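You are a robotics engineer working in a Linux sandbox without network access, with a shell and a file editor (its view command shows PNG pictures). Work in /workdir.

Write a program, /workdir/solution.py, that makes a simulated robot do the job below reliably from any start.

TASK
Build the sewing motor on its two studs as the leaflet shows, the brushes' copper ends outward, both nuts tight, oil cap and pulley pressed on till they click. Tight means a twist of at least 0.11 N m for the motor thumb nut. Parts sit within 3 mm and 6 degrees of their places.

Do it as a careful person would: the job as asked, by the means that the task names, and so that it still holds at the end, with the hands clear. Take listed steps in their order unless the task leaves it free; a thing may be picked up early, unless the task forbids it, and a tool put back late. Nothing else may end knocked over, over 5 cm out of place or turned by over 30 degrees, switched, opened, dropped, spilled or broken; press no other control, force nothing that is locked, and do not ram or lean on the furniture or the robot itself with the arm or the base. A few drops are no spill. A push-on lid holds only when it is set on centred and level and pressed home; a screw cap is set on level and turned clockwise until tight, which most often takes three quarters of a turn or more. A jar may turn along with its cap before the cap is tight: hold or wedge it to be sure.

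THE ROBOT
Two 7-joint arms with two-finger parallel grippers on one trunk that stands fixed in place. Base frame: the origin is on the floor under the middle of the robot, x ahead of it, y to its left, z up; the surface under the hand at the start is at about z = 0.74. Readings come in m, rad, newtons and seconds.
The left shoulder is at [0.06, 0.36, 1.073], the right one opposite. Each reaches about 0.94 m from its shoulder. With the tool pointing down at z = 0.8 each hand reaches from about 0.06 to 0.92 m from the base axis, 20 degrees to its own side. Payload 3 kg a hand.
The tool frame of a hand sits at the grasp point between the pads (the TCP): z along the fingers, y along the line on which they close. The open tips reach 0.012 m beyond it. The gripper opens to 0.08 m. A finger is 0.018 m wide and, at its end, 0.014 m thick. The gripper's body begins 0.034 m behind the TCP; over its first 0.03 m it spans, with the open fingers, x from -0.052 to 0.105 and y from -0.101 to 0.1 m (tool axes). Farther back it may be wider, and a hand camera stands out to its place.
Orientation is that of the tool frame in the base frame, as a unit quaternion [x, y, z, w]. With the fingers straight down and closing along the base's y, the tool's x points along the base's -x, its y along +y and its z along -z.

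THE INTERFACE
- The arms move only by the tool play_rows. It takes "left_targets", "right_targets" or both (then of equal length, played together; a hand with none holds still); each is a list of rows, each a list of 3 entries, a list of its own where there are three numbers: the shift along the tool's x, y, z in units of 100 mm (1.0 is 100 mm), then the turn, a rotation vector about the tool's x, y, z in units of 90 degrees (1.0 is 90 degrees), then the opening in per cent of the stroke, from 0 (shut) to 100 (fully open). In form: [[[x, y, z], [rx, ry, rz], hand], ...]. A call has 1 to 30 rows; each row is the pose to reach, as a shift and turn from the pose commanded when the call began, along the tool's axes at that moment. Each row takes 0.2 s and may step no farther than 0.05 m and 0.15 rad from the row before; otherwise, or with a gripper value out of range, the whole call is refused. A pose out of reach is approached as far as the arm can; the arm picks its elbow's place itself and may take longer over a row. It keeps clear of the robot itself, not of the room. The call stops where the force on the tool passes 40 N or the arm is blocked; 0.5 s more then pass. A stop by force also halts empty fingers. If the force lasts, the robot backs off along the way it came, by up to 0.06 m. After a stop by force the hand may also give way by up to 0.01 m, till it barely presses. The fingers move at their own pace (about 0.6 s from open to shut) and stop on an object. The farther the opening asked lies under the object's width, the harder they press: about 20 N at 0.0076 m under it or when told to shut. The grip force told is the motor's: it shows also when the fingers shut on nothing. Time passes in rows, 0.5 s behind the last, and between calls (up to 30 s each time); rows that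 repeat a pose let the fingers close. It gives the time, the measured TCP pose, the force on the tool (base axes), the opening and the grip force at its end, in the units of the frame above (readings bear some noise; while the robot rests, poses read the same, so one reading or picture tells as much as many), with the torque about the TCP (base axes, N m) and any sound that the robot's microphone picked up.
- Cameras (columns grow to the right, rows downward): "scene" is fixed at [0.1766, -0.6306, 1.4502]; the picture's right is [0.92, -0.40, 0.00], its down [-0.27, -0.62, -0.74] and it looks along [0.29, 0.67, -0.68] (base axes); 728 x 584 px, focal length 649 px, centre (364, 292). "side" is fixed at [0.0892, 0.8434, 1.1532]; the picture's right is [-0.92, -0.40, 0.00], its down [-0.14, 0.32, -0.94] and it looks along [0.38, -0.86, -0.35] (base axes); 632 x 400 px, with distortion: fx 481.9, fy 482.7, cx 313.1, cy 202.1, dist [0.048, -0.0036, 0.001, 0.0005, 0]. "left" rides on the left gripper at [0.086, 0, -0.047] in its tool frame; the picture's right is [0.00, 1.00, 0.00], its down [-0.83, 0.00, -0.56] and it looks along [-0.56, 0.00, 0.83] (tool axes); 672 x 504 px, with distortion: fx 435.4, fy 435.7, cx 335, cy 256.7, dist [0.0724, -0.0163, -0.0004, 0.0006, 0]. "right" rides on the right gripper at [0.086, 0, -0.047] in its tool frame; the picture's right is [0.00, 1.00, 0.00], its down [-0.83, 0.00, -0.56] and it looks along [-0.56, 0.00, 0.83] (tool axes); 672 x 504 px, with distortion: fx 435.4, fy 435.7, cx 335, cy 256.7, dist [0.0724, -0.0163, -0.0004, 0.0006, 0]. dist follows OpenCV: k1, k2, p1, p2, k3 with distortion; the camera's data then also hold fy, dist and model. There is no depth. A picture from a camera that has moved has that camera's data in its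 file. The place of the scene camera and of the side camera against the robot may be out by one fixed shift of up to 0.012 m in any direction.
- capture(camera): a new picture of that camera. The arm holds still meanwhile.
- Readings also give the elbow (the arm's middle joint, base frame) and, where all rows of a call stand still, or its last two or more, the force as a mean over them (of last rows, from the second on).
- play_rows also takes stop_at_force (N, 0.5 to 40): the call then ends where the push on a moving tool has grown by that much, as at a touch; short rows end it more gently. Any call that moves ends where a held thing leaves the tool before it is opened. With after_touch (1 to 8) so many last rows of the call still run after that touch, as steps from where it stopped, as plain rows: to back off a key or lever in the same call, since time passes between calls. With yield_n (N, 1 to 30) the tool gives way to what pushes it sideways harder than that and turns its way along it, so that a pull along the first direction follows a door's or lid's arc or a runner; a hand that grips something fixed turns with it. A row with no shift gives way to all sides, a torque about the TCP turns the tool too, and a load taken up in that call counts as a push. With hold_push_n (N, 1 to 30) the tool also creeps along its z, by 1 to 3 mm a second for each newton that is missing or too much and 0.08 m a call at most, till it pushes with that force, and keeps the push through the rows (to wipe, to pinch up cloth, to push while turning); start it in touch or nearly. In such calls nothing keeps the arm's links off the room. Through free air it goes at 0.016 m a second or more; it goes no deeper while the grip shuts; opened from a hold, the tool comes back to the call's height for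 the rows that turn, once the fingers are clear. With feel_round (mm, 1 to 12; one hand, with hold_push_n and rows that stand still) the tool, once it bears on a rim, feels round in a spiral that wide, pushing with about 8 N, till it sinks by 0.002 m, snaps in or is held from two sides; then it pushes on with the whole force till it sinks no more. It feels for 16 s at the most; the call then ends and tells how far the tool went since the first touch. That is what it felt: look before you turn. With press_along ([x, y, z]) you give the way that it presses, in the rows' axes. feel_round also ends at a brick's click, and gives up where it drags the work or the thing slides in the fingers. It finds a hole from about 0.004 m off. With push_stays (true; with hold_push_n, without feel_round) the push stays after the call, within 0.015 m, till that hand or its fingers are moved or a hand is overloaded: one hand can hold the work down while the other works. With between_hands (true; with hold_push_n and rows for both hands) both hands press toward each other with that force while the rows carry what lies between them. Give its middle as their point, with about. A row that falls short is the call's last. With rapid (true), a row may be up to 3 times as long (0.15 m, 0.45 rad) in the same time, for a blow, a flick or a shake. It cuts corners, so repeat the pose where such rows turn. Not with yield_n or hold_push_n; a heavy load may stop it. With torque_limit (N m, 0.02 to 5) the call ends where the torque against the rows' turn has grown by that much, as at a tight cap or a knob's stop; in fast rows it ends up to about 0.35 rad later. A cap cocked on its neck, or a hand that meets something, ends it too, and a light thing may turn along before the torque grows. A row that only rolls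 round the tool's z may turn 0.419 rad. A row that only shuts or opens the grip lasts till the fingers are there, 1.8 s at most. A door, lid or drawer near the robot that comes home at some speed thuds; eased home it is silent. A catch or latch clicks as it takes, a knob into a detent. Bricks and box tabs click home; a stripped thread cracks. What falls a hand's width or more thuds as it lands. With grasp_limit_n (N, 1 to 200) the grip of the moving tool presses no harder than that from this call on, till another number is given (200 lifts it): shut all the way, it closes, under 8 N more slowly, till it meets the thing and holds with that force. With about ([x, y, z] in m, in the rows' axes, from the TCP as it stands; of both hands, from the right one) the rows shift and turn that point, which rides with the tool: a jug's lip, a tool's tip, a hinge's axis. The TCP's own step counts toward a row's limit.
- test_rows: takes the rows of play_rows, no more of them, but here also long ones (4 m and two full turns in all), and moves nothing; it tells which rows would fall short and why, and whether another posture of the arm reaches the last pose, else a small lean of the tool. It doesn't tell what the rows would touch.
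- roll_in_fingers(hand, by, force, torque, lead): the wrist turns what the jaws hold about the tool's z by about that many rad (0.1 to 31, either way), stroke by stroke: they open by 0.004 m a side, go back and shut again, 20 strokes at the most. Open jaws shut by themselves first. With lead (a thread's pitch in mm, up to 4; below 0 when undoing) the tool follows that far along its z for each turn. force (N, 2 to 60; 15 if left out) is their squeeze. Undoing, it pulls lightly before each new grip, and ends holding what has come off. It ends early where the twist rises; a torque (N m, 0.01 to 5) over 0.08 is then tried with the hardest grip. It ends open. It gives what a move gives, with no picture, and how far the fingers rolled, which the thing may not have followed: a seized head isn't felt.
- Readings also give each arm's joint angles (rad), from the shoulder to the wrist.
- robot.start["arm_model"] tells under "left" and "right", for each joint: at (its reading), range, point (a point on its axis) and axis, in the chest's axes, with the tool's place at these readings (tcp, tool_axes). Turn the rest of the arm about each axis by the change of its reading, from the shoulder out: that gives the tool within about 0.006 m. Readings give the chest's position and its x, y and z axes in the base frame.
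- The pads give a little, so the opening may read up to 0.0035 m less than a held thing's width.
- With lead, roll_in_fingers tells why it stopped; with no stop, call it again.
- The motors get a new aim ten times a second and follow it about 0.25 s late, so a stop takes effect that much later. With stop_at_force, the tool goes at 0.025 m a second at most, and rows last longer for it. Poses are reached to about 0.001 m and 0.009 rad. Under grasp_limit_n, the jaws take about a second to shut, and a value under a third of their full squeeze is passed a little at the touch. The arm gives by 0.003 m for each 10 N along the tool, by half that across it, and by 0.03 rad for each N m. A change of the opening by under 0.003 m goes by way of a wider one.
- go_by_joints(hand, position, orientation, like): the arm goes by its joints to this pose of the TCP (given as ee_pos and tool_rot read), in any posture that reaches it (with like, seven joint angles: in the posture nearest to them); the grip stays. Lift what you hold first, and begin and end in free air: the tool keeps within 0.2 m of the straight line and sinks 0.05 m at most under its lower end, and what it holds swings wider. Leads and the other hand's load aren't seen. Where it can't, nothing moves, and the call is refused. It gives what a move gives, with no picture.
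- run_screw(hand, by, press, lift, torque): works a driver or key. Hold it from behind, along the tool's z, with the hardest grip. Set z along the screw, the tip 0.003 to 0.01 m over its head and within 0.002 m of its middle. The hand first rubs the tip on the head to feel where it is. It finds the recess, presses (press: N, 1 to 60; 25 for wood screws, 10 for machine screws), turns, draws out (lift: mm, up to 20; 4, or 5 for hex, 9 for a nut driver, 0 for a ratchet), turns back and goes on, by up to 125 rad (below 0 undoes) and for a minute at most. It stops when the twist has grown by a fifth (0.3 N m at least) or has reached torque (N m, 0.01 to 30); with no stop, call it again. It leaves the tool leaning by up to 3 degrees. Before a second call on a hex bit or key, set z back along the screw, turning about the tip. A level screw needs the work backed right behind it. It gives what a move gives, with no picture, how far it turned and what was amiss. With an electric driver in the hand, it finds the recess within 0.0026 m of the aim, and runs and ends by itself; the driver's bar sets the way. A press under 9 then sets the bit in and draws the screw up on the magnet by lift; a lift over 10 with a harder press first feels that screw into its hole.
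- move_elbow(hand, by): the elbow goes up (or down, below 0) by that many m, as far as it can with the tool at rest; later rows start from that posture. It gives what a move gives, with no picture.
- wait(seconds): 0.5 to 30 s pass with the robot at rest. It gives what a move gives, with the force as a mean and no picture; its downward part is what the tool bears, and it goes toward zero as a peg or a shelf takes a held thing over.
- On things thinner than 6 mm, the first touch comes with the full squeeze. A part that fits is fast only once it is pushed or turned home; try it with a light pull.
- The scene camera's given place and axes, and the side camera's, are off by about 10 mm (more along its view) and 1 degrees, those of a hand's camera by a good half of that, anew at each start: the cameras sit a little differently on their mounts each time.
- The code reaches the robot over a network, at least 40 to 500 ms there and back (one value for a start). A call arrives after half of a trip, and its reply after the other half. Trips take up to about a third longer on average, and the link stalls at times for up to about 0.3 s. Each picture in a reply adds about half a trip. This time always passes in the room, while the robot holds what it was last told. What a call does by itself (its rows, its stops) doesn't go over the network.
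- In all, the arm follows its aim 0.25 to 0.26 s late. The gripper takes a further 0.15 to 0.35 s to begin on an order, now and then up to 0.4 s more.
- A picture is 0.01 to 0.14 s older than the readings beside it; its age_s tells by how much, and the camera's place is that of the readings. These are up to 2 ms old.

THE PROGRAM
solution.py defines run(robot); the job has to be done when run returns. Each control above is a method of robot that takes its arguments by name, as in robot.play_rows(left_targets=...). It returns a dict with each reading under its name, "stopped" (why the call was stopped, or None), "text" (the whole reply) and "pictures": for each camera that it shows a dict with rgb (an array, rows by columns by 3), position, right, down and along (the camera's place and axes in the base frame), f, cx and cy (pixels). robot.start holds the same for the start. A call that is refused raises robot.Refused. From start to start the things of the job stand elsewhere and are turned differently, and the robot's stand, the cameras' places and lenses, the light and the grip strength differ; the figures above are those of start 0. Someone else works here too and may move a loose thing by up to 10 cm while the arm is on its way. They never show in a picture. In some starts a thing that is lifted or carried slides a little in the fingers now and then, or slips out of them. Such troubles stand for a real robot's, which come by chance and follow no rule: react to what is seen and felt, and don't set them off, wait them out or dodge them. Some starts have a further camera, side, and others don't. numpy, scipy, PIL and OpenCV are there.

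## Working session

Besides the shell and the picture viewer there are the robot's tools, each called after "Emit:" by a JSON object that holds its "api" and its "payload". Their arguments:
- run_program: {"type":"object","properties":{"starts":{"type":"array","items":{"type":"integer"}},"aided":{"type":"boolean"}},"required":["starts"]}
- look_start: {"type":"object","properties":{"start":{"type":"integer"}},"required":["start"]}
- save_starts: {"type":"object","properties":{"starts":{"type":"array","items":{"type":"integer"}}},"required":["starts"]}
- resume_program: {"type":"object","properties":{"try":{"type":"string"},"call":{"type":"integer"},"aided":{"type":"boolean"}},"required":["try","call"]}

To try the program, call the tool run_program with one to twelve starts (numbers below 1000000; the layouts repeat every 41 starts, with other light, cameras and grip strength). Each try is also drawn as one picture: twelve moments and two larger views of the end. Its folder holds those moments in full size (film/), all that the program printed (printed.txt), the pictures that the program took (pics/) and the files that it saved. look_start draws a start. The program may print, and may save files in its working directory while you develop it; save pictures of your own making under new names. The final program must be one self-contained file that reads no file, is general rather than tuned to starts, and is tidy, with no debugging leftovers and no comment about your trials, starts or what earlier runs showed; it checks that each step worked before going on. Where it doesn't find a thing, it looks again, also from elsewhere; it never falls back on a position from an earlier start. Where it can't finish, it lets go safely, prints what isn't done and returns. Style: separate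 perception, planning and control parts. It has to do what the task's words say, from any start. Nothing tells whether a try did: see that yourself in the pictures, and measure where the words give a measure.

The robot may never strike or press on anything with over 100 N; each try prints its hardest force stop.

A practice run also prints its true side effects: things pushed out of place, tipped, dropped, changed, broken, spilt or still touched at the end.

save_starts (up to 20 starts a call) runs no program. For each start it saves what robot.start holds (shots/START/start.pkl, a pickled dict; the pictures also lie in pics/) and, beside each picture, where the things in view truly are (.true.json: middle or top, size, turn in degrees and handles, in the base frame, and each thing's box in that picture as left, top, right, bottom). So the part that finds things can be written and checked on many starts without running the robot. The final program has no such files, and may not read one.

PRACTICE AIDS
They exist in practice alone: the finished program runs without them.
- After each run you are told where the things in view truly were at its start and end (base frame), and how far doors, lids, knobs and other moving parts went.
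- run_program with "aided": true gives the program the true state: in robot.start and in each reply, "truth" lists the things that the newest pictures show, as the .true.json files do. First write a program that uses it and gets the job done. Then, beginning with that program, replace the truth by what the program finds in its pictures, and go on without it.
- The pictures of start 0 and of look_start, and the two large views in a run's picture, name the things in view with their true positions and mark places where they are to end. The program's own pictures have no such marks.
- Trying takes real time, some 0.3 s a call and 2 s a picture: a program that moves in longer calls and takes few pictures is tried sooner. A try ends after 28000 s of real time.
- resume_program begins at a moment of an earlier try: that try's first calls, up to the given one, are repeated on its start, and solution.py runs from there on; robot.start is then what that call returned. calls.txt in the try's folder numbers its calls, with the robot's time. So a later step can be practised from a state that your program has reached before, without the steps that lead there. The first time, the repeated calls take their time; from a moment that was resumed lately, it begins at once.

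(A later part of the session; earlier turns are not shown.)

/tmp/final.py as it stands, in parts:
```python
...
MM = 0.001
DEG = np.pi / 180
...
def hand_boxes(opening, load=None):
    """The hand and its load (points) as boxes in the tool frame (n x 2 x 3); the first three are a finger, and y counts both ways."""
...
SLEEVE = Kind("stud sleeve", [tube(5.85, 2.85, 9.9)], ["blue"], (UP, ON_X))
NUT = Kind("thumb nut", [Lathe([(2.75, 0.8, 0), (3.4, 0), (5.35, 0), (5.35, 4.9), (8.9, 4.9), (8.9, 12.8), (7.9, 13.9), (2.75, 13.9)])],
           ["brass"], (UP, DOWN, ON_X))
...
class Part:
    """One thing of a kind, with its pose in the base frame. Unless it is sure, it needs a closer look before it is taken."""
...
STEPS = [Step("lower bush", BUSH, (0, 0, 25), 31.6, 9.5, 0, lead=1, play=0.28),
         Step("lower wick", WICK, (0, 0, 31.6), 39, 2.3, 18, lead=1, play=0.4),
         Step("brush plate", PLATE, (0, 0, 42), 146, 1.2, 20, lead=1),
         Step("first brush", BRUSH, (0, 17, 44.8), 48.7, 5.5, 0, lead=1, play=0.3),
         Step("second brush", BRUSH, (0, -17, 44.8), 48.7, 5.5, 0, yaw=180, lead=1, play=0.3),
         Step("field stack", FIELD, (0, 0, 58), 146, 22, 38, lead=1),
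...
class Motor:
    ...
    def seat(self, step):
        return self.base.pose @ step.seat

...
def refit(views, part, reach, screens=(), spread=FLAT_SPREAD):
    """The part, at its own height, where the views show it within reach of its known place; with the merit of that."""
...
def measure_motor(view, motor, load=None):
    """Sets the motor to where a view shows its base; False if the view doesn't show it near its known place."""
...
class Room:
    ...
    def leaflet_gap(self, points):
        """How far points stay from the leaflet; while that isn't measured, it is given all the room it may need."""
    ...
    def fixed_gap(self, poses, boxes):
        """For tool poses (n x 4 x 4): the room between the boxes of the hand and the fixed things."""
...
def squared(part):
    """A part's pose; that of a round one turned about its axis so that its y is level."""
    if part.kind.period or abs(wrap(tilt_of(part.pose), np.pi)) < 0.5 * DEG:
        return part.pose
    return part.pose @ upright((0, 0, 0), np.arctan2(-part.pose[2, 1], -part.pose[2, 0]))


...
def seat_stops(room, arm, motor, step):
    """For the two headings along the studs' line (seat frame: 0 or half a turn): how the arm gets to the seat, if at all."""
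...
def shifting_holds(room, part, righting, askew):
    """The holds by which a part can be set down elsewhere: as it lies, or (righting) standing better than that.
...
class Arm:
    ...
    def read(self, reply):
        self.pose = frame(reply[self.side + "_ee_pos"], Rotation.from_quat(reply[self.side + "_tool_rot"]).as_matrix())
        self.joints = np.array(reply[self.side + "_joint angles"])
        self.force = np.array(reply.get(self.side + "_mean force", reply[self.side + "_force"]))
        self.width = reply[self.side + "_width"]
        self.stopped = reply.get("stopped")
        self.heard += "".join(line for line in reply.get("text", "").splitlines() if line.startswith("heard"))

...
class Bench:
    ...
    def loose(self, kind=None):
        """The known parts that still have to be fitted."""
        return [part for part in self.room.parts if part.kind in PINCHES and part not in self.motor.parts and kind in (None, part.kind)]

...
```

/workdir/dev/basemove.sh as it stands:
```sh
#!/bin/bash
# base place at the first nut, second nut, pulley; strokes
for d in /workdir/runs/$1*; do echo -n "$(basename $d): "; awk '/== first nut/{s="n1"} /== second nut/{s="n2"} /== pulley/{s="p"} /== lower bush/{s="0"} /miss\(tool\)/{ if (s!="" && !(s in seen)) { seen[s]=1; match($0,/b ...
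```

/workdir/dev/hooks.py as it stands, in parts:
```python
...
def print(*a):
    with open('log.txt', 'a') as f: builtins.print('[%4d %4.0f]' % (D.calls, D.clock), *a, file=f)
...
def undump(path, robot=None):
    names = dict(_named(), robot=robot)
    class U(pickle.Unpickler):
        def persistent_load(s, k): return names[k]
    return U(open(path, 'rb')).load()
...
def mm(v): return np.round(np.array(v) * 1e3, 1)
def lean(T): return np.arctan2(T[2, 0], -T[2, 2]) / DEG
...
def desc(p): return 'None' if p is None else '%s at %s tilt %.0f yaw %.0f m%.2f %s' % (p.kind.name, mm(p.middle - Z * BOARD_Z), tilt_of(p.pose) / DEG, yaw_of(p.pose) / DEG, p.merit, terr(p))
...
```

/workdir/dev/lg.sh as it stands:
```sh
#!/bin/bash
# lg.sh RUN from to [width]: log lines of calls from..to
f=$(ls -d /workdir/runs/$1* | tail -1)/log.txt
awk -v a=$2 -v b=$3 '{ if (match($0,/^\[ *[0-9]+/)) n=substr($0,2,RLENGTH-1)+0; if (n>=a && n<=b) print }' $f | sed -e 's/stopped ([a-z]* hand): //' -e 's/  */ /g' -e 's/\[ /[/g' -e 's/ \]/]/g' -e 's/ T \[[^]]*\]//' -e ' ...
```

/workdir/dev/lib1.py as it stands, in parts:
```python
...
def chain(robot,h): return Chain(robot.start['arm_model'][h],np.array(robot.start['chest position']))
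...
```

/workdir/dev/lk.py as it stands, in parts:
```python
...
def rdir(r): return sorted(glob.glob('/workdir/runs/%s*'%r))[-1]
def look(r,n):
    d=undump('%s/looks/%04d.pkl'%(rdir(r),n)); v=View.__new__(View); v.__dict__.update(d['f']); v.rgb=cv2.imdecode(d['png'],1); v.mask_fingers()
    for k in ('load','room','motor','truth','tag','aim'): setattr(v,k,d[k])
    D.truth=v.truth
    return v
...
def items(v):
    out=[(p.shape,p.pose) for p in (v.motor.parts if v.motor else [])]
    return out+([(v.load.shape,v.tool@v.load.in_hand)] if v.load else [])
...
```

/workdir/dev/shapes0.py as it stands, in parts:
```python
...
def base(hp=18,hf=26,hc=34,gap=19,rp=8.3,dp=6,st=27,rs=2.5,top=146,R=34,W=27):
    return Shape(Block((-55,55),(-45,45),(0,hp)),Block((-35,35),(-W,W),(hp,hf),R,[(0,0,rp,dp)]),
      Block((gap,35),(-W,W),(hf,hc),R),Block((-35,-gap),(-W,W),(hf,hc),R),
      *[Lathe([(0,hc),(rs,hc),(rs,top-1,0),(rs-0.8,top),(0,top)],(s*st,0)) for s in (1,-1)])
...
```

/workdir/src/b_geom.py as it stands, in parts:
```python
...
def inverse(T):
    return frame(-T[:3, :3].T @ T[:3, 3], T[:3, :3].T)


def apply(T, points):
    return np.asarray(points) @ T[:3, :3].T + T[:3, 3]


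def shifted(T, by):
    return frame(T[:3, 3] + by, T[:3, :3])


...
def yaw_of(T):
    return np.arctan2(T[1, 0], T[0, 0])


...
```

```bash
cd /workdir; export OMP_NUM_THREADS=1 OPENBLAS_NUM_THREADS=1; ls runs/038_start248/state | tr '\n' ' '; cat > dev/t52.py <<'EOF'
exec(open('/workdir/dev/lk.py').read().split("if __name__")[0])
b=undump(rdir('038_start248')+'/state/730.pkl'); room=b.room
p=b.loose(SLEEVE)[0]; print(desc(p)); print(p.pose)
print('board',room.board[:3,3],'leaflet',room.leaflet)
print('local',apply(inverse(room.board),p.middle),'leaf gap',room.leaflet_gap(p.middle))
for r,a in ((True,False),(False,False),(False,True)):
    H=shifting_holds(room,p,r,a); print(r,a,len(H))
    for h in H[:30]:
        P=(squared(p)@h.tool)[None]
        print('   lean %.0f head %.0f'%(lean(P[0]),yaw_of(P[0])/DEG), mm(P[0][:3,3]), mm(room.fixed_gap(P,hand_boxes(h.width+0.004))), [mm(room.fixed_gap(P,hand_boxes(h.width+0.004)[k:k+1]))[0] for k in range(10)])
EOF
python dev/t52.py; python dev/lk.py 038_start248 653 669 672 737
```

```text
108.pkl 137.pkl 164.pkl 228.pkl 252.pkl 297.pkl 339.pkl 363.pkl 369.pkl 372.pkl 403.pkl 430.pkl 463.pkl 504.pkl 533.pkl 557.pkl 599.pkl 62.pkl 621.pkl 661.pkl 697.pkl 730.pkl 734.pkl 737.pkl 740.pkl 743.pkl 746.pkl stud sleeve at [586.2 -13.2  -6.2] tilt 90 yaw -15 m0.45 
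[[ 0.     -0.2112 -0.9774  0.591 ]
 [-0.     -0.9774  0.2112 -0.0142]
 [-1.      0.     -0.      0.7458]
 [ 0.      0.      0.      1.    ]]
board [ 0.4247 -0.01    0.752 ] leaflet [[ 0.9969 -0.0782  0.      0.6397]
 [ 0.0782  0.9969  0.     -0.0159]
 [ 0.      0.      1.      0.74  ]
 [ 0.      0.      0.      1.    ]]
local [ 0.1614 -0.0031 -0.0062] leaf gap 0.05146101610060475
True False 0
False False 9
   lean 15 head -12 [590.8 -14.2 755.3] [-12.3] [np.float64(-0.1), np.float64(4.5), np.float64(11.3), np.float64(18.6), np.float64(29.7), np.float64(-12.3), np.float64(-10.9), np.float64(40.6), np.float64(55.7), np.float64(53.0)]
   lean 30 head -12 [586.9 -13.3 756.6] [-2.5] [np.float64(-2.5), np.float64(2.7), np.float64(8.7), np.float64(18.2), np.float64(13.5), np.float64(19.9), np.float64(24.1), np.float64(68.4), np.float64(59.6), np.float64(68.7)]
   lean 39 head -12 [585.2 -13.  756.6] [-3.7] [np.float64(-3.7), np.float64(1.4), np.float64(7.2), np.float64(14.8), np.float64(2.6), np.float64(39.2), np.float64(45.0), np.float64(76.6), np.float64(46.9), np.float64(52.7)]
   lean 47 head -12 [582.  -12.3 756.6] [-7.] [np.float64(-5.5), np.float64(0.3), np.float64(5.4), np.float64(9.6), np.float64(-7.0), np.float64(58.2), np.float64(65.2), np.float64(71.9), np.float64(34.7), np.float64(37.5)]
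   lean -12 head 168 [591.3 -14.3 755.1] [0.] [np.float64(0.0), np.float64(4.9), np.float64(12.1), np.float64(16.1), np.float64(18.9), np.float64(29.5), np.float64(38.1), np.float64(63.0), np.float64(50.5), np.float64(46.6)]
   lean -20 head 168 [588.9 -13.7 755.8] [-1.6] [np.float64(-1.6), np.float64(3.9), np.float64(10.6), np.float64(22.5), np.float64(30.4), np.float64(13.9), np.float64(21.2), np.float64(52.9), np.float64(65.2), np.float64(64.4)]
   lean -29 head 168 [587.1 -13.4 756.6] [-4.] [np.float64(-2.4), np.float64(2.9), np.float64(8.9), np.float64(18.7), np.float64(38.6), np.float64(-4.0), np.float64(1.8), np.float64(40.2), np.float64(60.9), np.float64(70.3)]
   lean 39 head 168 [589.9 -14.  756.9] [-69.4] [np.float64(-3.0), np.float64(11.5), np.float64(16.9), np.float64(-26.9), np.float64(-32.6), np.float64(88.4), np.float64(71.8), np.float64(37.0), np.float64(-29.8), np.float64(-69.4)]
   lean 47 head 168 [590.  -14.  756.3] [-92.5] [np.float64(-3.0), np.float64(11.1), np.float64(12.9), np.float64(-37.5), np.float64(-41.1), np.float64(72.5), np.float64(56.7), np.float64(22.3), np.float64(-42.2), np.float64(-92.5)]
False True 5
   lean -0 head 3 [590.2 -13.  753.3] [-39.1] [np.float64(1.1), np.float64(6.3), np.float64(15.3), np.float64(32.4), np.float64(43.3), np.float64(-37.3), np.float64(-39.1), np.float64(16.4), np.float64(39.5), np.float64(33.9)]
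   lean -14 head 3 [592.7 -12.8 755.5] [-62.] [np.float64(1.4), np.float64(11.5), np.float64(20.4), np.float64(21.8), np.float64(48.3), np.float64(-57.4), np.float64(-62.0), np.float64(-6.3), np.float64(15.3), np.float64(4.6)]
   lean 20 head 3 [585.8 -13.2 755.8] [-1.6] [np.float64(-1.6), np.float64(4.9), np.float64(12.8), np.float64(26.0), np.float64(24.4), np.float64(2.3), np.float64(4.5), np.float64(54.2), np.float64(71.2), np.float64(79.1)]
   lean 0 head -177 [590.2 -13.  753.3] [1.1] [np.float64(1.1), np.float64(6.3), np.float64(15.3), np.float64(32.4), np.float64(8.8), np.float64(51.3), np.float64(61.3), np.float64(75.3), np.float64(39.5), np.float64(33.9)]
   lean -14 head -177 [586.9 -13.1 755.3] [-0.8] [np.float64(-0.8), np.float64(5.5), np.float64(13.9), np.float64(28.7), np.float64(28.0), np.float64(25.6), np.float64(33.9), np.float64(60.5), np.float64(66.2), np.float64(65.9)]
```

View /tmp/m.png

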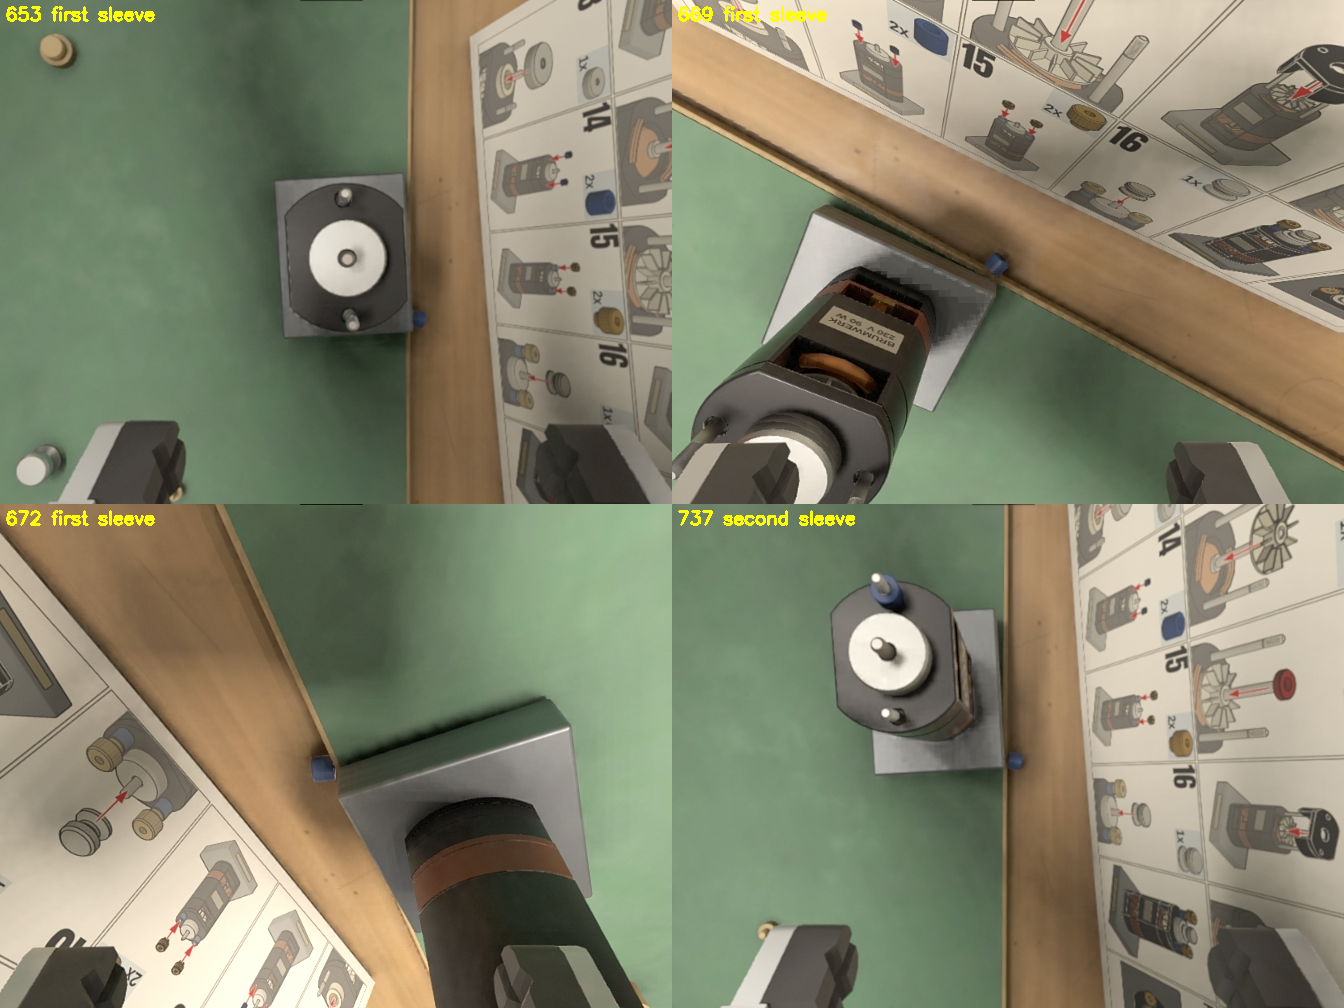

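```bash
cd /workdir; bash dev/lg.sh 038_start258 835 960 200 | head -60; bash dev/lg.sh 038_start258 100 175 200 | grep -v "load m"
```

```text
[839 1182] identify 2 thumb nut at [564.1 -412. 7.] tilt 0 yaw -0 m0.65 moved [0.3 -0.1 0.]
[839 1182] > examine thumb nut at [452.8 -139.8 7.] tilt 0 yaw 0 m0.67 []
[847 1194] identify 2 thumb nut at [453. -139.9 7.] tilt 0 yaw 0 m0.71 moved [0.2 -0.1 -0.]
[847 1194] plan right thumb nut lean -0 head 120 c0.1 open+14 
[851 1198] resight thumb nut at [453. -140.1 7.] tilt 0 yaw 0 m0.63 moved [-0. -0.2 0.]
[857 1205] gripped w17.0 in hand [-0.2 -0.1 16.6] vs [-0.2 0.1 16.8] m0.60 grip 38.5 
[862 1212] load m0.65 w17.0 
[862 1212] miss(tool) [1.2 0.3] z189.8 pose-aim [-0.1 0. 0.2] base [477.2 -23.3] 23.50 m0.41 F [-0.27 0.02 0.07]
[864 1215] pushed True in 1 short 0.1 F [0.7 -1.1 0.1]
[866 1216] load m0.63 w17.0 
[866 1216] miss(tool) [0.4 -0.] z165.8 pose-aim [-0.3 -0. -0.2] base [477.2 -23.7] 24.10 m0.43 F [-0.18 -0.11 0.04]
[867 1218] . z156.2 F [4.7 2. -3.5] stopped in row 3 (right hand): FORCE; lies on the row's line, as far along as t
[867 1218] pushed True in 1 short 0.1 F [4.7 2. -3.5]
[867 1218] > screw_down
[888 1285] ~ limit 0.080 rows 10 stopped in row 9 ( w17.0 g38.0 F [4.2 2.9 0.4] []
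[892 1300] ~ limit 0.080 rows 10 stopped in row 10 w17.0 g38.8 F [6. 3.3 -2.6] []
[898 1322] ~ limit 0.080 rows 10 stopped in row 10 w17.0 g38.0 F [5.4 4.4 -2.7] []
[906 1352] ~ limit 0.080 rows 10 stopped in row 9 ( w16.7 g38.0 F [5.4 4.5 -0.7] []
[910 1365] ~ limit 0.080 rows 10 stopped in row 8 ( w16.2 g38.0 F [2.6 1.7 -0.1] []
[911 1365] REFUSED row 2 steps farther than a row can; nothing moved {}
[911 1365] first nut: the right arm refused a move: row 2 steps farther than a row can; nothing moved
[913 1368] == first nut real 1713
[913 1368] plan right thumb nut lean 0 head 105 c0.3 open+14 
[916 1371] resight thumb nut at [563. -412.4 7.] tilt 0 yaw 0 m0.71 moved [-1.1 -0.4 0.]
[922 1378] gripped w16.8 in hand [0.2 -0. 16.8] vs [0.2 -0.3 17.6] m0.62 grip 38.3 
[927 1385] load m0.65 w16.8 
[927 1385] miss(tool) [-0. 0.5] z189.9 pose-aim [-0.2 -0.5 0.1] base [477.3 -23.6] 23.89 m0.01 UNSEEN F [-0.24 -0.14 -0.4]
[927 1385] > find_motor
[933 1394] load m0.69 w16.8 
[933 1394] miss(tool) [0.4 1.4] z190.2 pose-aim [0.1 0.1 -0.2] base [491.1 -8.8] 27.20 m0.37 F [0.13 -0.02 -0.27]
[935 1397] . z167.8 F [0.2 -0.8 0.8] stopped in row 5 (right hand): FORCE; lies on the row's line, as far along as t
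[941 1403] . z167.8 F [-0.5 0.3 -0.2] stopped in row 1 (right hand): FORCE; lies on the row's line, as far along as t
[943 1405] . z167.6 F [-0.6 0.6 0.1] stopped in row 1 (right hand): FORCE; lies on the row's line, as far along as t
[943 1405] pushed True in 9 short 1.8 F [-0.6 0.6 0.1]
[945 1406] load m0.42 w16.8 
[945 1406] miss(tool) [0.6 -0.9] z167.6 pose-aim [-0.4 0.1 0.] base [491. -8.9] 26.60 m0.40 F [-0.04 0.19 0.12]
[946 1408] . z167.5 F [-0.6 -0.2 0.1] stopped in row 2 (right hand): FORCE; lies on the row's line, as far along as t
[948 1410] load m0.44 w16.8 
[948 1410] miss(tool) [0.1 -0.6] z167.5 pose-aim [-0.2 0.4 0.] base [491. -9.2] 27.08 m0.41 F [-0.07 0. 0.1]
[951 1412] load m0.39 w16.8 
[951 1412] miss(tool) [0.2 0.3] z167.6 pose-aim [-0.6 -0.1 -1.8] base [491.3 -9.1] 26.82 m0.39 F [1.37 0.62 3.38]
[952 1414] . z167.6 F [0.3 -0.4 0.4] stopped in row 2 (right hand): FORCE; lies on the row's line, as far along as t
[954 1416] . z167.6 F [0. 0. -0.3] stopped in row 3 (right hand): FORCE; lies on the row's line, as far along as t
[956 1419] . z167.6 F [0.6 0.1 -0.4] stopped in row 2 (right hand): FORCE; lies on the row's line, as far along as t
[958 1421] . z167.6 F [1.1 -0.3 0.4] stopped in row 2 (right hand): FORCE; lies on the row's line, as far along as t
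[960 1423] . z167.2 F [-0.4 0.6 0.6] stopped in row 2 (right hand): FORCE; lies on the row's line, as far along as t
[101 172] miss(tool) [0.6 -0.1] z59.1 pose-aim [-0.3 0.6 -0.6] base [477.9 -22.8] 23.79 m0.43 F [-0.02 0.15 -0.16]
[104 174] miss(tool) [-0.5 0.6] z59.2 pose-aim [0.3 -0.1 -0.7] base [477.8 -22.8] 24.16 m0.44 F [0.03 -0.07 -0.35]
[107 177] miss(tool) [0.2 -0.] z58.9 pose-aim [-0.5 0.4 -0.4] base [477.5 -23.3] 24.21 m0.40 F [0.08 -0.07 -0.11]
[112 184] seated bearing bush at [478.1 -23.3 31.1] tilt 2 yaw 24 m0.31 truth-[-0.1 1.3 3.9] tilt40 off [0.2 -0.1 -0.9]
[112 184] == lower wick real 210
[112 184] plan left oil wick lean -0 head 30 c1.3 open+14 
[117 190] resight oil wick at [329.8 126.2 9.4] tilt 0 yaw 1 m0.66 truth-[0.2 -0.2 -0.4] tilt0 moved [-0.1 -0.3 -0.]
[123 198] gripped w26.6 in hand [0.8 -0. 13.3] vs [0.8 -0. 14.3] m0.45 grip 38.4 truth-[0.2 -0.2 -0.4] tilt0
[128 204] miss(tool) [0.3 0.3] z187.3 pose-aim [0.1 0.1 0.] base [478.1 -22.9] 23.60 m0.52 F [0.09 -0.17 0.03]
[130 211] pushed True in 1 short 0.3 F [-0.4 0.1 -0.7]
[132 212] miss(tool) [-1.1 -0.7] z58.8 pose-aim [0.2 0.4 -0.3] base [477.1 -22.9] 23.36 m0.37 F [-0.02 0.06 -0.01]
[135 215] miss(tool) [0.2 0.7] z58.5 pose-aim [0.4 -0.2 0.] base [477.8 -22.9] 23.70 m0.43 F [-0.01 0.1 -0.02]
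[138 218] miss(tool) [0.7 -0.] z58.2 pose-aim [-0.3 0.2 0.3] base [477.9 -23.] 23.93 m0.43 F [-0.05 -0.08 0.01]
[141 220] miss(tool) [-0.1 0.6] z58.3 pose-aim [0. -0.4 0.2] base [477.9 -23.] 23.91 m0.42 F [0.13 0.26 0.08]
[144 223] miss(tool) [0.3 0.2] z58.7 pose-aim [-0.3 -0.7 -0.2] base [477.7 -22.8] 23.88 m0.43 F [-0.17 -0.15 -0.02]
[149 230] seated oil wick at [478. -23.2 39.3] tilt 2 yaw 24 m0.26 truth-[-1. 0.2 3.7] tilt16 off [0.1 -0.1 4.3]
[154 236] seated oil wick at [477.7 -23.3 41.3] tilt 3 yaw 24 m0.37 truth-[-0.7 0.3 1.7] tilt16 off [-0. -0.3 6.3]
[159 245] seated oil wick at [477.4 -23. 42.6] tilt 9 yaw 23 m0.61 truth-[-0.4 0. 0.4] tilt16 off [-0.3 -0.1 7.7]
[159 245] > drive_home
[173 270] seated oil wick at [478. -23.2 40.5] tilt 9 yaw 23 m0.78 truth-[0. 1.2 1.5] tilt11 off [0.5 -0. 5.5]
```

```bash
cd /workdir; export OMP_NUM_THREADS=1 OPENBLAS_NUM_THREADS=1; bash dev/basemove.sh 038; grep "true " runs/038_start258/log.txt | cut -c1-100; bash dev/lg.sh 038_start258 173 215 200 | grep -v "load m"; ls runs/038_start258/looks | awk '$1>"0860" && $1<"0940"' | tr '\n' ' '; for d in runs/038*; do echo $d; grep "~ limit" $d/log.txt | sed -e 's/  */ /g' -e 's/ T \[/ T[/' | awk '{printf "%s %s %s %s %s%s; ", $1,$2,$5,$6,$8,$11} END{print ""}' | sed -e 's/stopped/S/g' -e 's/limit//g' -e 's/rows//g' | cut -c1-600; done
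```

```text
038_start246: 0 [434.3 63.1] 60.25 | n1 [434.5 63. ] 60.43 | n2 [434.4 65. ] 59.72 | p [434.9 63.6] 60.24 | round_nut 
038_start247: 0 [614.9 39.3] 75.43 | n1 [614.8 39.2] 75.91 | n2 [614.5 41.5] 74.38 | p [614.7 40.8] 73.89 | round_nut 
038_start248: 0 [530. 34.1] 93.60 | round_nut 
038_start251: 0 [416.2 80.5] 28.61 | n1 [416.5 80.2] 28.94 | n2 [416.7 81.5] 27.82 | p [416.9 80.6] 27.71 | round_nut 
038_start252: 0 [521. 36.2] 165.90 | n1 [520.4 36.3] 166.10 | n2 [519.1 36.4] 166.36 | p [520.8 37.5] 166.32 | round_nut 
038_start257: 0 [ 612.6 -281.1] 3.39 | n1 [ 611.7 -280.6] 3.67 | n2 [ 614.1 -279.1] 4.76 | p [ 614.1 -278.5] 4.27 | round_nut 
038_start258: 0 [478.1 -22.6] 23.65 | n1 [477.2 -23.3] 23.50 | round_nut 
038_start263: 0 [464.3 -64.8] 23.57 | n1 [463.8 -64.8] 22.52 | n2 [464.2 -64.7] 23.69 | p [464.3 -64.7] 22.88 | round_nut 
038_start269: 0 [480.1 67.7] 26.12 | n1 [479.6 67.2] 26.24 | n2 [484.4 70.7] 26.89 | p [484.3 70.4] 25.63 | round_nut 
038_start274: 0 [715.2 -48.9] 80.92 | n1 [714.9 -49.5] 81.12 | n2 [715.4 -47.8] 80.53 | p [716.5 -48.2] 80.71 | round_nut 
038_start283: 0 [278.9 116.8] 82.60 | round_nut 
038_start285: 0 [470.1 35.7] 93.13 | n1 [470.7 36.1] 93.00 | n2 [471. 36.9] 92.08 | p [472. 36.2] 92.74 | round_nut 
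[1800 2398]   true folded red t-shirt [200.6 643.3  -2. ] tilt 0 yaw -118
[1800 2398]   true motor thumb nut [-100.6 -173.5    7. ] tilt 0 yaw -134
[1800 2398]   true belt pulley [-157.4   -0.2    8. ] tilt 0 yaw 156
[1800 2398]   true folded blue shorts [-458.3 -622.5   11. ] tilt 0 yaw -117
[1800 2398]   true folded red t-shirt [189.5 643.4  19. ] tilt 0 yaw -116
[1800 2398]   true bearing bush [ 1.4  0.  32. ] tilt 0 yaw -34
[1800 2398]   true felt oil wick [ 1.4  0.  35. ] tilt 0 yaw -120
[1800 2398]   true brush plate [ 0.5  0.5 50. ] tilt 0 yaw -0
[1800 2398]   true carbon brush [ 0.7 18.4 51. ] tilt 0 yaw -0
[1800 2398]   true carbon brush [  0.3 -15.2  51. ] tilt 0 yaw 180
[1800 2398]   true lower end shield [ 1.4  0.  73. ] tilt 0 yaw 180
[1800 2398]   true field stack [ 0.5  0.5 82. ] tilt 0 yaw -0
[1800 2398]   true armature [ 1.4  0.  88. ] tilt 0 yaw -40
[1800 2398]   true cooling fan [  1.8   0.9 109. ] tilt 0 yaw -153
[1800 2398]   true upper end shield [  1.    1.4 112. ] tilt 0 yaw 180
[1800 2398]   true thrust washer [  1.8   0.9 116. ] tilt 0 yaw -93
[1800 2398]   true bearing bush [  1.8   0.9 125. ] tilt 0 yaw -57
[1800 2398]   true felt oil wick [  1.8   0.9 128. ] tilt 0 yaw -86
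[1800 2398]   true stud sleeve [-25.4   0.4 130. ] tilt 0 yaw -94
[1800 2398]   true stud sleeve [ 27.3   0.1 130. ] tilt 0 yaw -100
[1800 2398]   true oil cap [  1.    1.4 130. ] tilt 0 yaw 142
[1800 2398]   true motor thumb nut [ 28.2  -0.3 144. ] tilt 0 yaw -163
[173 270] seated oil wick at [478. -23.2 40.5] tilt 9 yaw 23 m0.78 truth-[0. 1.2 1.5] tilt11 off [0.5 -0. 5.5]
[178 279] seated oil wick at [477.9 -22.7 43.6] tilt 8 yaw 23 m0.63 truth-[0.1 0.7 -1.6] tilt11 off [0.3 0.1 8.6]
[178 279] > drive_home
[192 303] seated oil wick at [478.2 -23.1 40.] tilt 7 yaw 23 m0.78 truth-[-0.2 2.1 2.] tilt9 off [0.7 0. 5.1]
[197 312] seated oil wick at [478.2 -22.4 43.9] tilt 7 yaw 23 m0.66 truth-[-0.2 1.4 -1.9] tilt9 off [0.6 0.1 9.]
[197 312] == brush plate real 325
[197 312] > examine brush plate at [260.8 158.4 5.5] tilt 17 yaw 169 m0.62 truth-[0.2 -0.4 0.5] tilt17 []
[206 329] identify 2 brush plate at [260.9 158. 5.5] tilt 17 yaw 169 m0.60 truth-[0.1 0. 0.5] tilt17 moved [0.1 -0.4 0.1]
[206 329] plan right brush plate lean 17 head -11 c1.3 open+14 
[211 336] resight brush plate at [261. 158. 5.5] tilt 17 yaw 169 m0.54 truth-[-0. -0. 0.5] tilt17 moved [0.1 0. -0.]
0862.pkl 0866.pkl 0870.pkl 0916.pkl 0922.pkl 0927.pkl 0930.pkl 0933.pkl runs/038_start246
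[ 720  0.080 10row; [ 722  0.080 10row; [ 724  0.140 20row; [ 726  0.140 20row; [ 728  0.140 20row; [ 818  0.080 10row; [ 820  0.080 10row; [ 822  0.140 20row; [ 824  0.140 20row; [ 826  0.140 20row; 
runs/038_start247
[ 745  0.080 10row; [ 747  0.080 10row; [ 749  0.140 20row; [ 751  0.140 20row; [ 753  0.140 20row; [ 894  0.080 10row; [ 896  0.080 10row; [ 898  0.140 20row; [ 900  0.140 20row; [ 902  0.140 20row; 
runs/038_start248

runs/038_start251
[1011 1294] 0.080  S7; [1013 1299] 0.080  S3; [1015 1306] 0.140  S8; [1017 1310] 0.140  S2; [1019 1314] 0.140  S3; [1132 1536] 0.080  S7; [1134 1541] 0.080  S2; [1136 1547] 0.140  S9; [1138 1555] 0.140  S12; [1140 1559] 0.140  S3; 
runs/038_start252
[ 876  0.080 10row; [ 878  0.080 10row; [ 880  0.140 20row; [ 882  0.140 20row; [ 884  0.140 20row; [1046 1662] 0.080  S6; [1048 1667] 0.080  S3; [1050 1677] 0.140  S14; [1052 1682] 0.140  S3; [1054 1686] 0.140  S3; 
runs/038_start257
[ 758  0.080 10row; [ 760  0.080 10row; [ 762  0.140 20row; [ 764  0.140 20row; [ 766  0.140 20row; [ 839  0.080 10row; [ 841  0.080 10row; [ 843  0.140 20row; [ 845  0.140 20row; [ 847  0.140 20row; 
runs/038_start258
[ 888  0.080 10row; [ 892  0.080 10row; [ 898  0.080 10row; [ 906  0.080 10row; [ 910  0.080 10row; 
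runs/038_start263
[ 734  0.080 10row; [ 736  0.080 10row; [ 738  0.140 20row; [ 740  0.140 20row; [ 742  0.140 20row; [ 820  0.080 10row; [ 822  0.080 10row; [ 824  0.140 20row; [ 826  0.140 20row; [ 828  0.140 20row; 
runs/038_start269
[ 804  0.080 10row; [ 806  0.080 10row; [ 808  0.140 20row; [ 810  0.140 20row; [ 812  0.140 20row; [ 892  0.080 10row; [ 894  0.080 10row; [ 896  0.140 20row; [ 898  0.140 20row; [ 900  0.140 20row; 
runs/038_start274
[ 762  0.080 10row; [ 764  0.080 10row; [ 766  0.140 20row; [ 768  0.140 20row; [ 770  0.140 20row; [ 844  0.080 10row; [ 846  0.080 10row; [ 848  0.140 20row; [ 850  0.140 20row; [ 852  0.140 20row; 
runs/038_start283

runs/038_start285
[ 894  0.080 10row; [ 896  0.080 10row; [ 898  0.140 20row; [ 900  0.140 20row; [ 902  0.140 20row; [ 975  0.080 10row; [ 977  0.080 10row; [ 979  0.140 20row; [ 981  0.140 20row; [ 983  0.140 20row; 
```

```bash
cd /workdir; export OMP_NUM_THREADS=1 OPENBLAS_NUM_THREADS=1; sed -n '855,912p' runs/038_start258/calls.txt | awk '{printf "%s:%s ", $1,$2}'; echo; grep "~ limit" runs/038_start258/log.txt; ls runs/038_start258/state | tr '\n' ' '; cat > dev/t53.py <<'EOF'
exec(open('/workdir/dev/lk.py').read().split("if __name__")[0])
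r='038_start258'
n=max(int(f[:-4]) for f in os.listdir(rdir(r)+'/state') if int(f[:-4])<860)
b=undump(rdir(r)+'/state/%d.pkl'%n); arm=b.arms[1]; step=STEPS[15]
v=look(r,870); print(v.tool, v.aim)
print('seat',v.motor.seat(step)[:3,3]); print(measure_motor(v,v.motor), v.motor.seat(step)[:3,3], yaw_of(v.motor.base.pose)/DEG)
for h,s in seat_stops(b.room,arm,b.motor,step).items(): print(h,yaw_of(s.pose)/DEG,s.posture,s.cost)
print(arm.chain.low,arm.chain.high)
p=refit([v],Part(NUT,shifted(v.motor.seat(step),Z*0.004)),0.003,spread=np.array([2*MM,2*MM,1*MM,1*DEG,1*DEG,1*DEG])); print(desc(p))
EOF
python dev/t53.py; python dev/lk.py 038_start258 866 870o 927 933
```

```text
855:1237.5 856:1240.6 857:1244.3 858:1247.8 859:1251.8 860:1254.9 861:1258.8 862:1262.3 863:1266.6 864:1270.5 865:1274.2 866:1278.1 867:1282.1 868:1285.1 869:1288.6 870:1291.4 871:1296.1 872:1299.7 873:1303.3 874:1306.1 875:1310.2 876:1313.8 877:1318.1 878:1321.8 879:1325.8 880:1328.5 881:1332.8 882:1336.8 883:1340.7 884:1344.6 885:1348.4 886:1351.7 887:1355.0 888:1357.7 889:1361.8 890:1364.8 891:1366.2 892:1367.6 893:1369.8 894:1371.0 895:1371.2 896:1372.2 897:1374.5 898:1375.7 899:1377.0 900:1378.2 901:1378.3 902:1379.8 903:1380.9 904:1383.8 905:1385.0 906:1385.2 907:1388.5 908:1389.6 909:1389.8 910:1392.3 911:1393.5 912:1393.7 
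[ 888 1285]     ~ limit 0.080 rows 10 stopped in row 9 ( w17.0 g38.0 T [0.   0.03 0.01] F [4.2 2.9 0.4] []
[ 892 1300]     ~ limit 0.080 rows 10 stopped in row 10  w17.0 g38.8 T [-0.09  0.12  0.05] F [ 6.   3.3 -2.6] []
[ 898 1322]     ~ limit 0.080 rows 10 stopped in row 10  w17.0 g38.0 T [-0.1   0.08  0.06] F [ 5.4  4.4 -2.7] []
[ 906 1352]     ~ limit 0.080 rows 10 stopped in row 9 ( w16.7 g38.0 T [-0.05 -0.01  0.04] F [ 5.4  4.5 -0.7] []
[ 910 1365]     ~ limit 0.080 rows 10 stopped in row 8 ( w16.2 g38.0 T [0.03 0.05 0.06] F [ 2.6  1.7 -0.1] []
1059.pkl 112.pkl 1202.pkl 1343.pkl 1484.pkl 1647.pkl 197.pkl 259.pkl 327.pkl 367.pkl 392.pkl 428.pkl 466.pkl 488.pkl 494.pkl 521.pkl 544.pkl 58.pkl 581.pkl 613.pkl 648.pkl 682.pkl 706.pkl 743.pkl 779.pkl 808.pkl 832.pkl 913.pkl [[-0.918  -0.3966  0.002   0.5026]
 [-0.3966  0.918   0.004  -0.0122]
 [-0.0034  0.0028 -1.      0.9082]
 [ 0.      0.      0.      1.    ]] [[-0.917  -0.3988  0.      0.5012]
 [-0.3988  0.917   0.     -0.0128]
 [ 0.      0.     -1.      0.9081]
 [ 0.      0.      0.      1.    ]]
seat [ 0.5014 -0.0129  0.887 ]
True [ 0.5015 -0.0129  0.887 ] 23.8867001296277
1 -156.62599395166202 [ 0.6658  0.2093 -0.      2.1553 -0.      0.7771  0.2578] 0.5221654758480656
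[-2.8623 -1.7279 -2.8623  0.1047 -2.8623 -0.576  -3.6477] [2.8623 1.7279 2.8623 3.0369 2.8623 3.1241 2.0769]
thumb nut at [502.2 -12.4 146.9] tilt 0 yaw 24 m0.71 
```

View /tmp/m.png

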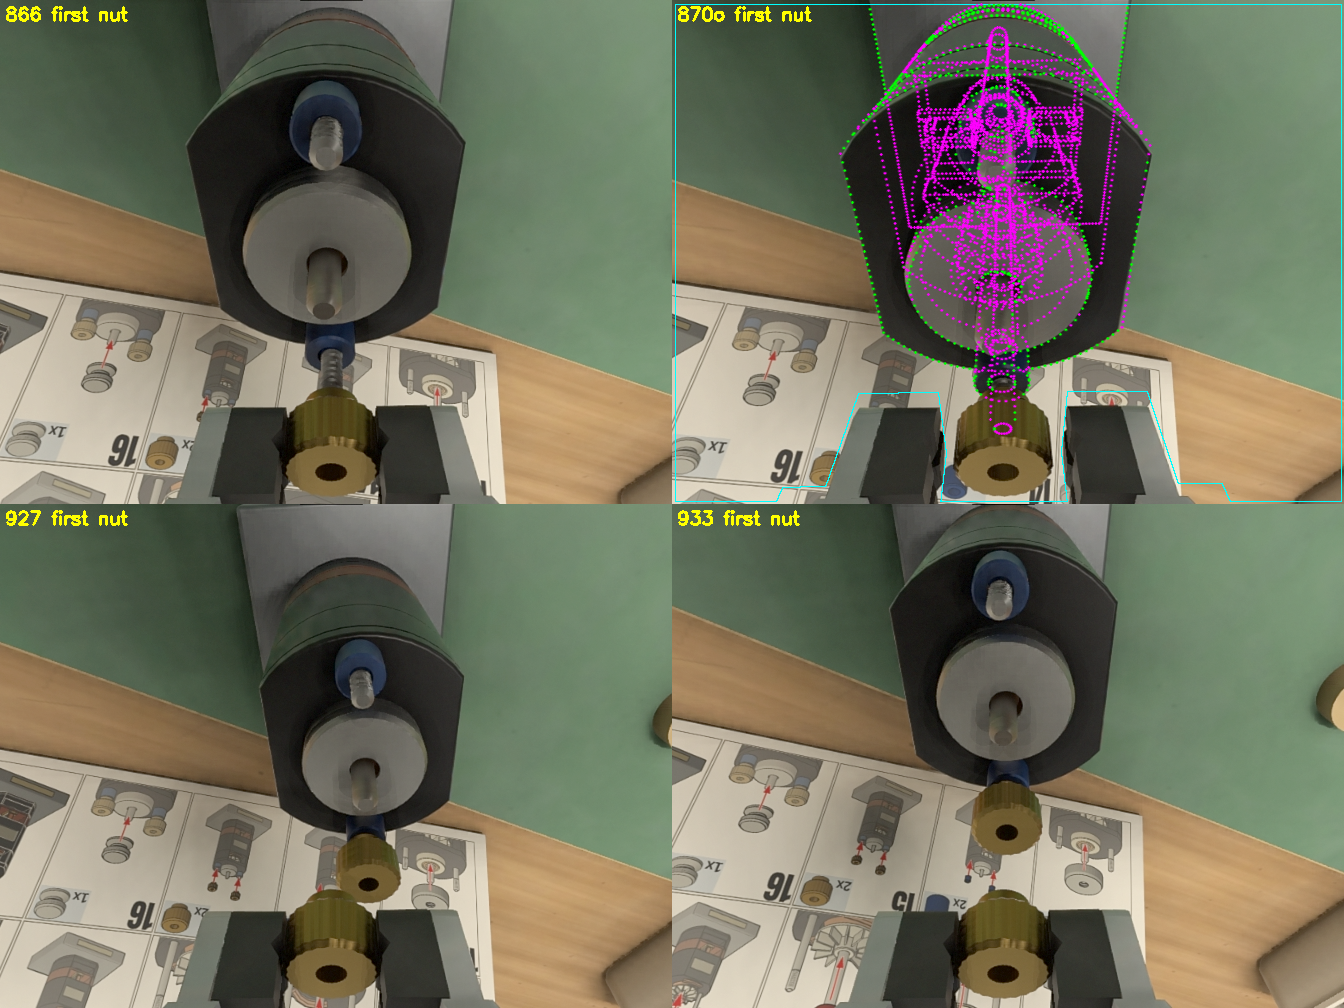

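```bash
cd /workdir; grep -rhoi "stopped in row[^\[]*\(torque\|twist\)[^\[]*" runs/*/log.txt runs/*/printed.txt 2>/dev/null | sed 's/[0-9.]\+/N/g' | cut -c1-400 | sort | uniq -c | sort -rn | head; grep -rhoi "the commanded pose[^\[]*" runs/*/log.txt runs/*/printed.txt 2>/dev/null | sed 's/[0-9.]\+/N/g' | cut -c1-200 | sort | uniq -c | sort -rn | head; grep "~ limit" runs/038_start269/log.txt runs/038_start257/log.txt | cut -c1-170
```

```text
     10 stopped in row N (left hand): the torque grew by the amount asked; the commanded pose is now the measured one
      1 stopped in row N (right hand): the torque grew by the amount
     28 the commanded pose now lies on the row's line, as far along as the tool got)
     22 the commanded pose is now the measured one
     12 the commanded pose is now the measured one heard: thud
      9 the commanded pose is now the measured one)
      7 the commanded pose now lies on the row's line, as far along as the tool got  tN
      2 the commanded pose is now the measured one stops so far: N, the hardest at N N
      2 the commanded pose is now the measured one heard: thud stops so far: N, the hardest at N N
      2 the commanded pose is now th the left tool went since the first touch: 
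      1 the commanded pose is now the measured one heard: thud, thud, thud, thud
      1 the commanded pose is now t the right tool went since the first touch: 
runs/038_start269/log.txt:[ 804 1345]     ~ limit 0.080 rows 10 stopped in row 7 ( w17.1 g23.9 T [ 0.04 -0.01 -0.02] F [0.5 0.1 0.6] []
runs/038_start269/log.txt:[ 806 1351]     ~ limit 0.080 rows 10 stopped in row 4 ( w16.7 g23.6 T [ 0.03  0.07 -0.01] F [ 0.6  0.1 -0.6] []
runs/038_start269/log.txt:[ 808 1361]     ~ limit 0.140 rows 20 stopped in row 15  w17.2 g23.7 T [ 0.07  0.09 -0.04] F [0.1 0.2 1. ] []
runs/038_start269/log.txt:[ 810 1367]     ~ limit 0.140 rows 20 stopped in row 6 ( w16.7 g24.1 T [-0.01 -0.03  0.03] F [ 0.4 -0.5 -0.1] []
runs/038_start269/log.txt:[ 812 1374]     ~ limit 0.140 rows 20 stopped in row 6 ( w17.0 g24.3 T [-0.01 -0.01 -0.05] F [ 0.5 -1.   0.8] []
runs/038_start269/log.txt:[ 892 1566]     ~ limit 0.080 rows 10 stopped in row 6 ( w17.2 g23.9 T [-0.01 -0.05  0.  ] F [ 0.6 -0.4  1.3] []
runs/038_start269/log.txt:[ 894 1571]     ~ limit 0.080 rows 10 stopped in row 4 ( w17.3 g24.1 T [ 0.05  0.02 -0.07] F [-0.6  0.3 -0.2] []
runs/038_start269/log.txt:[ 896 1580]     ~ limit 0.140 rows 20 stopped in row 11  w17.2 g24.0 T [ 0.03 -0.01 -0.05] F [ 1.3  0.6 -0.2] []
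runs/038_start269/log.txt:[ 898 1584]     ~ limit 0.140 rows 20 stopped in row 3 ( w16.9 g24.0 T [ 0.02 -0.05 -0.03] F [ 0.1 -0.1 -0.2] []
runs/038_start269/log.txt:[ 900 1589]     ~ limit 0.140 rows 20 stopped in row 3 ( w16.9 g23.9 T [-0.04 -0.05 -0.05] F [-0.5  0.4 -0.3] []
runs/038_start257/log.txt:[ 758 1217]     ~ limit 0.080 rows 10 stopped in row 7 ( w16.8 g33.4 T [ 0.02 -0.01  0.03] F [0.  0.5 0.5] []
runs/038_start257/log.txt:[ 760 1221]     ~ limit 0.080 rows 10 stopped in row 3 ( w17.3 g32.9 T [-0.03  0.02  0.  ] F [ 0.7 -0.3 -0.6] []
runs/038_start257/log.txt:[ 762 1230]     ~ limit 0.140 rows 20 stopped in row 14  w16.8 g33.4 T [-0.01 -0.02 -0.02] F [-0.5 -0.1 -0.6] []
runs/038_start257/log.txt:[ 764 1235]     ~ limit 0.140 rows 20 stopped in row 4 ( w16.8 g32.8 T [ 0.05  0.02 -0.04] F [-0.1  0.3  0.7] []
runs/038_start257/log.txt:[ 766 1240]     ~ limit 0.140 rows 20 stopped in row 3 ( w16.5 g33.0 T [ 0.01  0.   -0.04] F [ 0.7 -0.2  0.4] []
runs/038_start257/log.txt:[ 839 1418]     ~ limit 0.080 rows 10 stopped in row 7 ( w16.5 g33.2 T [0.05 0.04 0.01] F [0.7 0.3 0.6] []
runs/038_start257/log.txt:[ 841 1422]     ~ limit 0.080 rows 10 stopped in row 2 ( w17.0 g32.4 T [ 0.   -0.1   0.02] F [-1.8  0.2  0.6] []
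runs/038_start257/log.txt:[ 843 1432]     ~ limit 0.140 rows 20 stopped in row 16  w17.0 g32.7 T [-0.04  0.05 -0.07] F [0.2 1.1 0.6] []
runs/038_start257/log.txt:[ 845 1438]     ~ limit 0.140 rows 20 stopped in row 8 ( w16.8 g32.9 T [-0.03 -0.01  0.02] F [1.  0.4 0.2] []
runs/038_start257/log.txt:[ 847 1443]     ~ limit 0.140 rows 20 stopped in row 2 ( w16.7 g32.7 T [-0.02  0.04 -0.09] F [0.1 0.6 0.6] []
```

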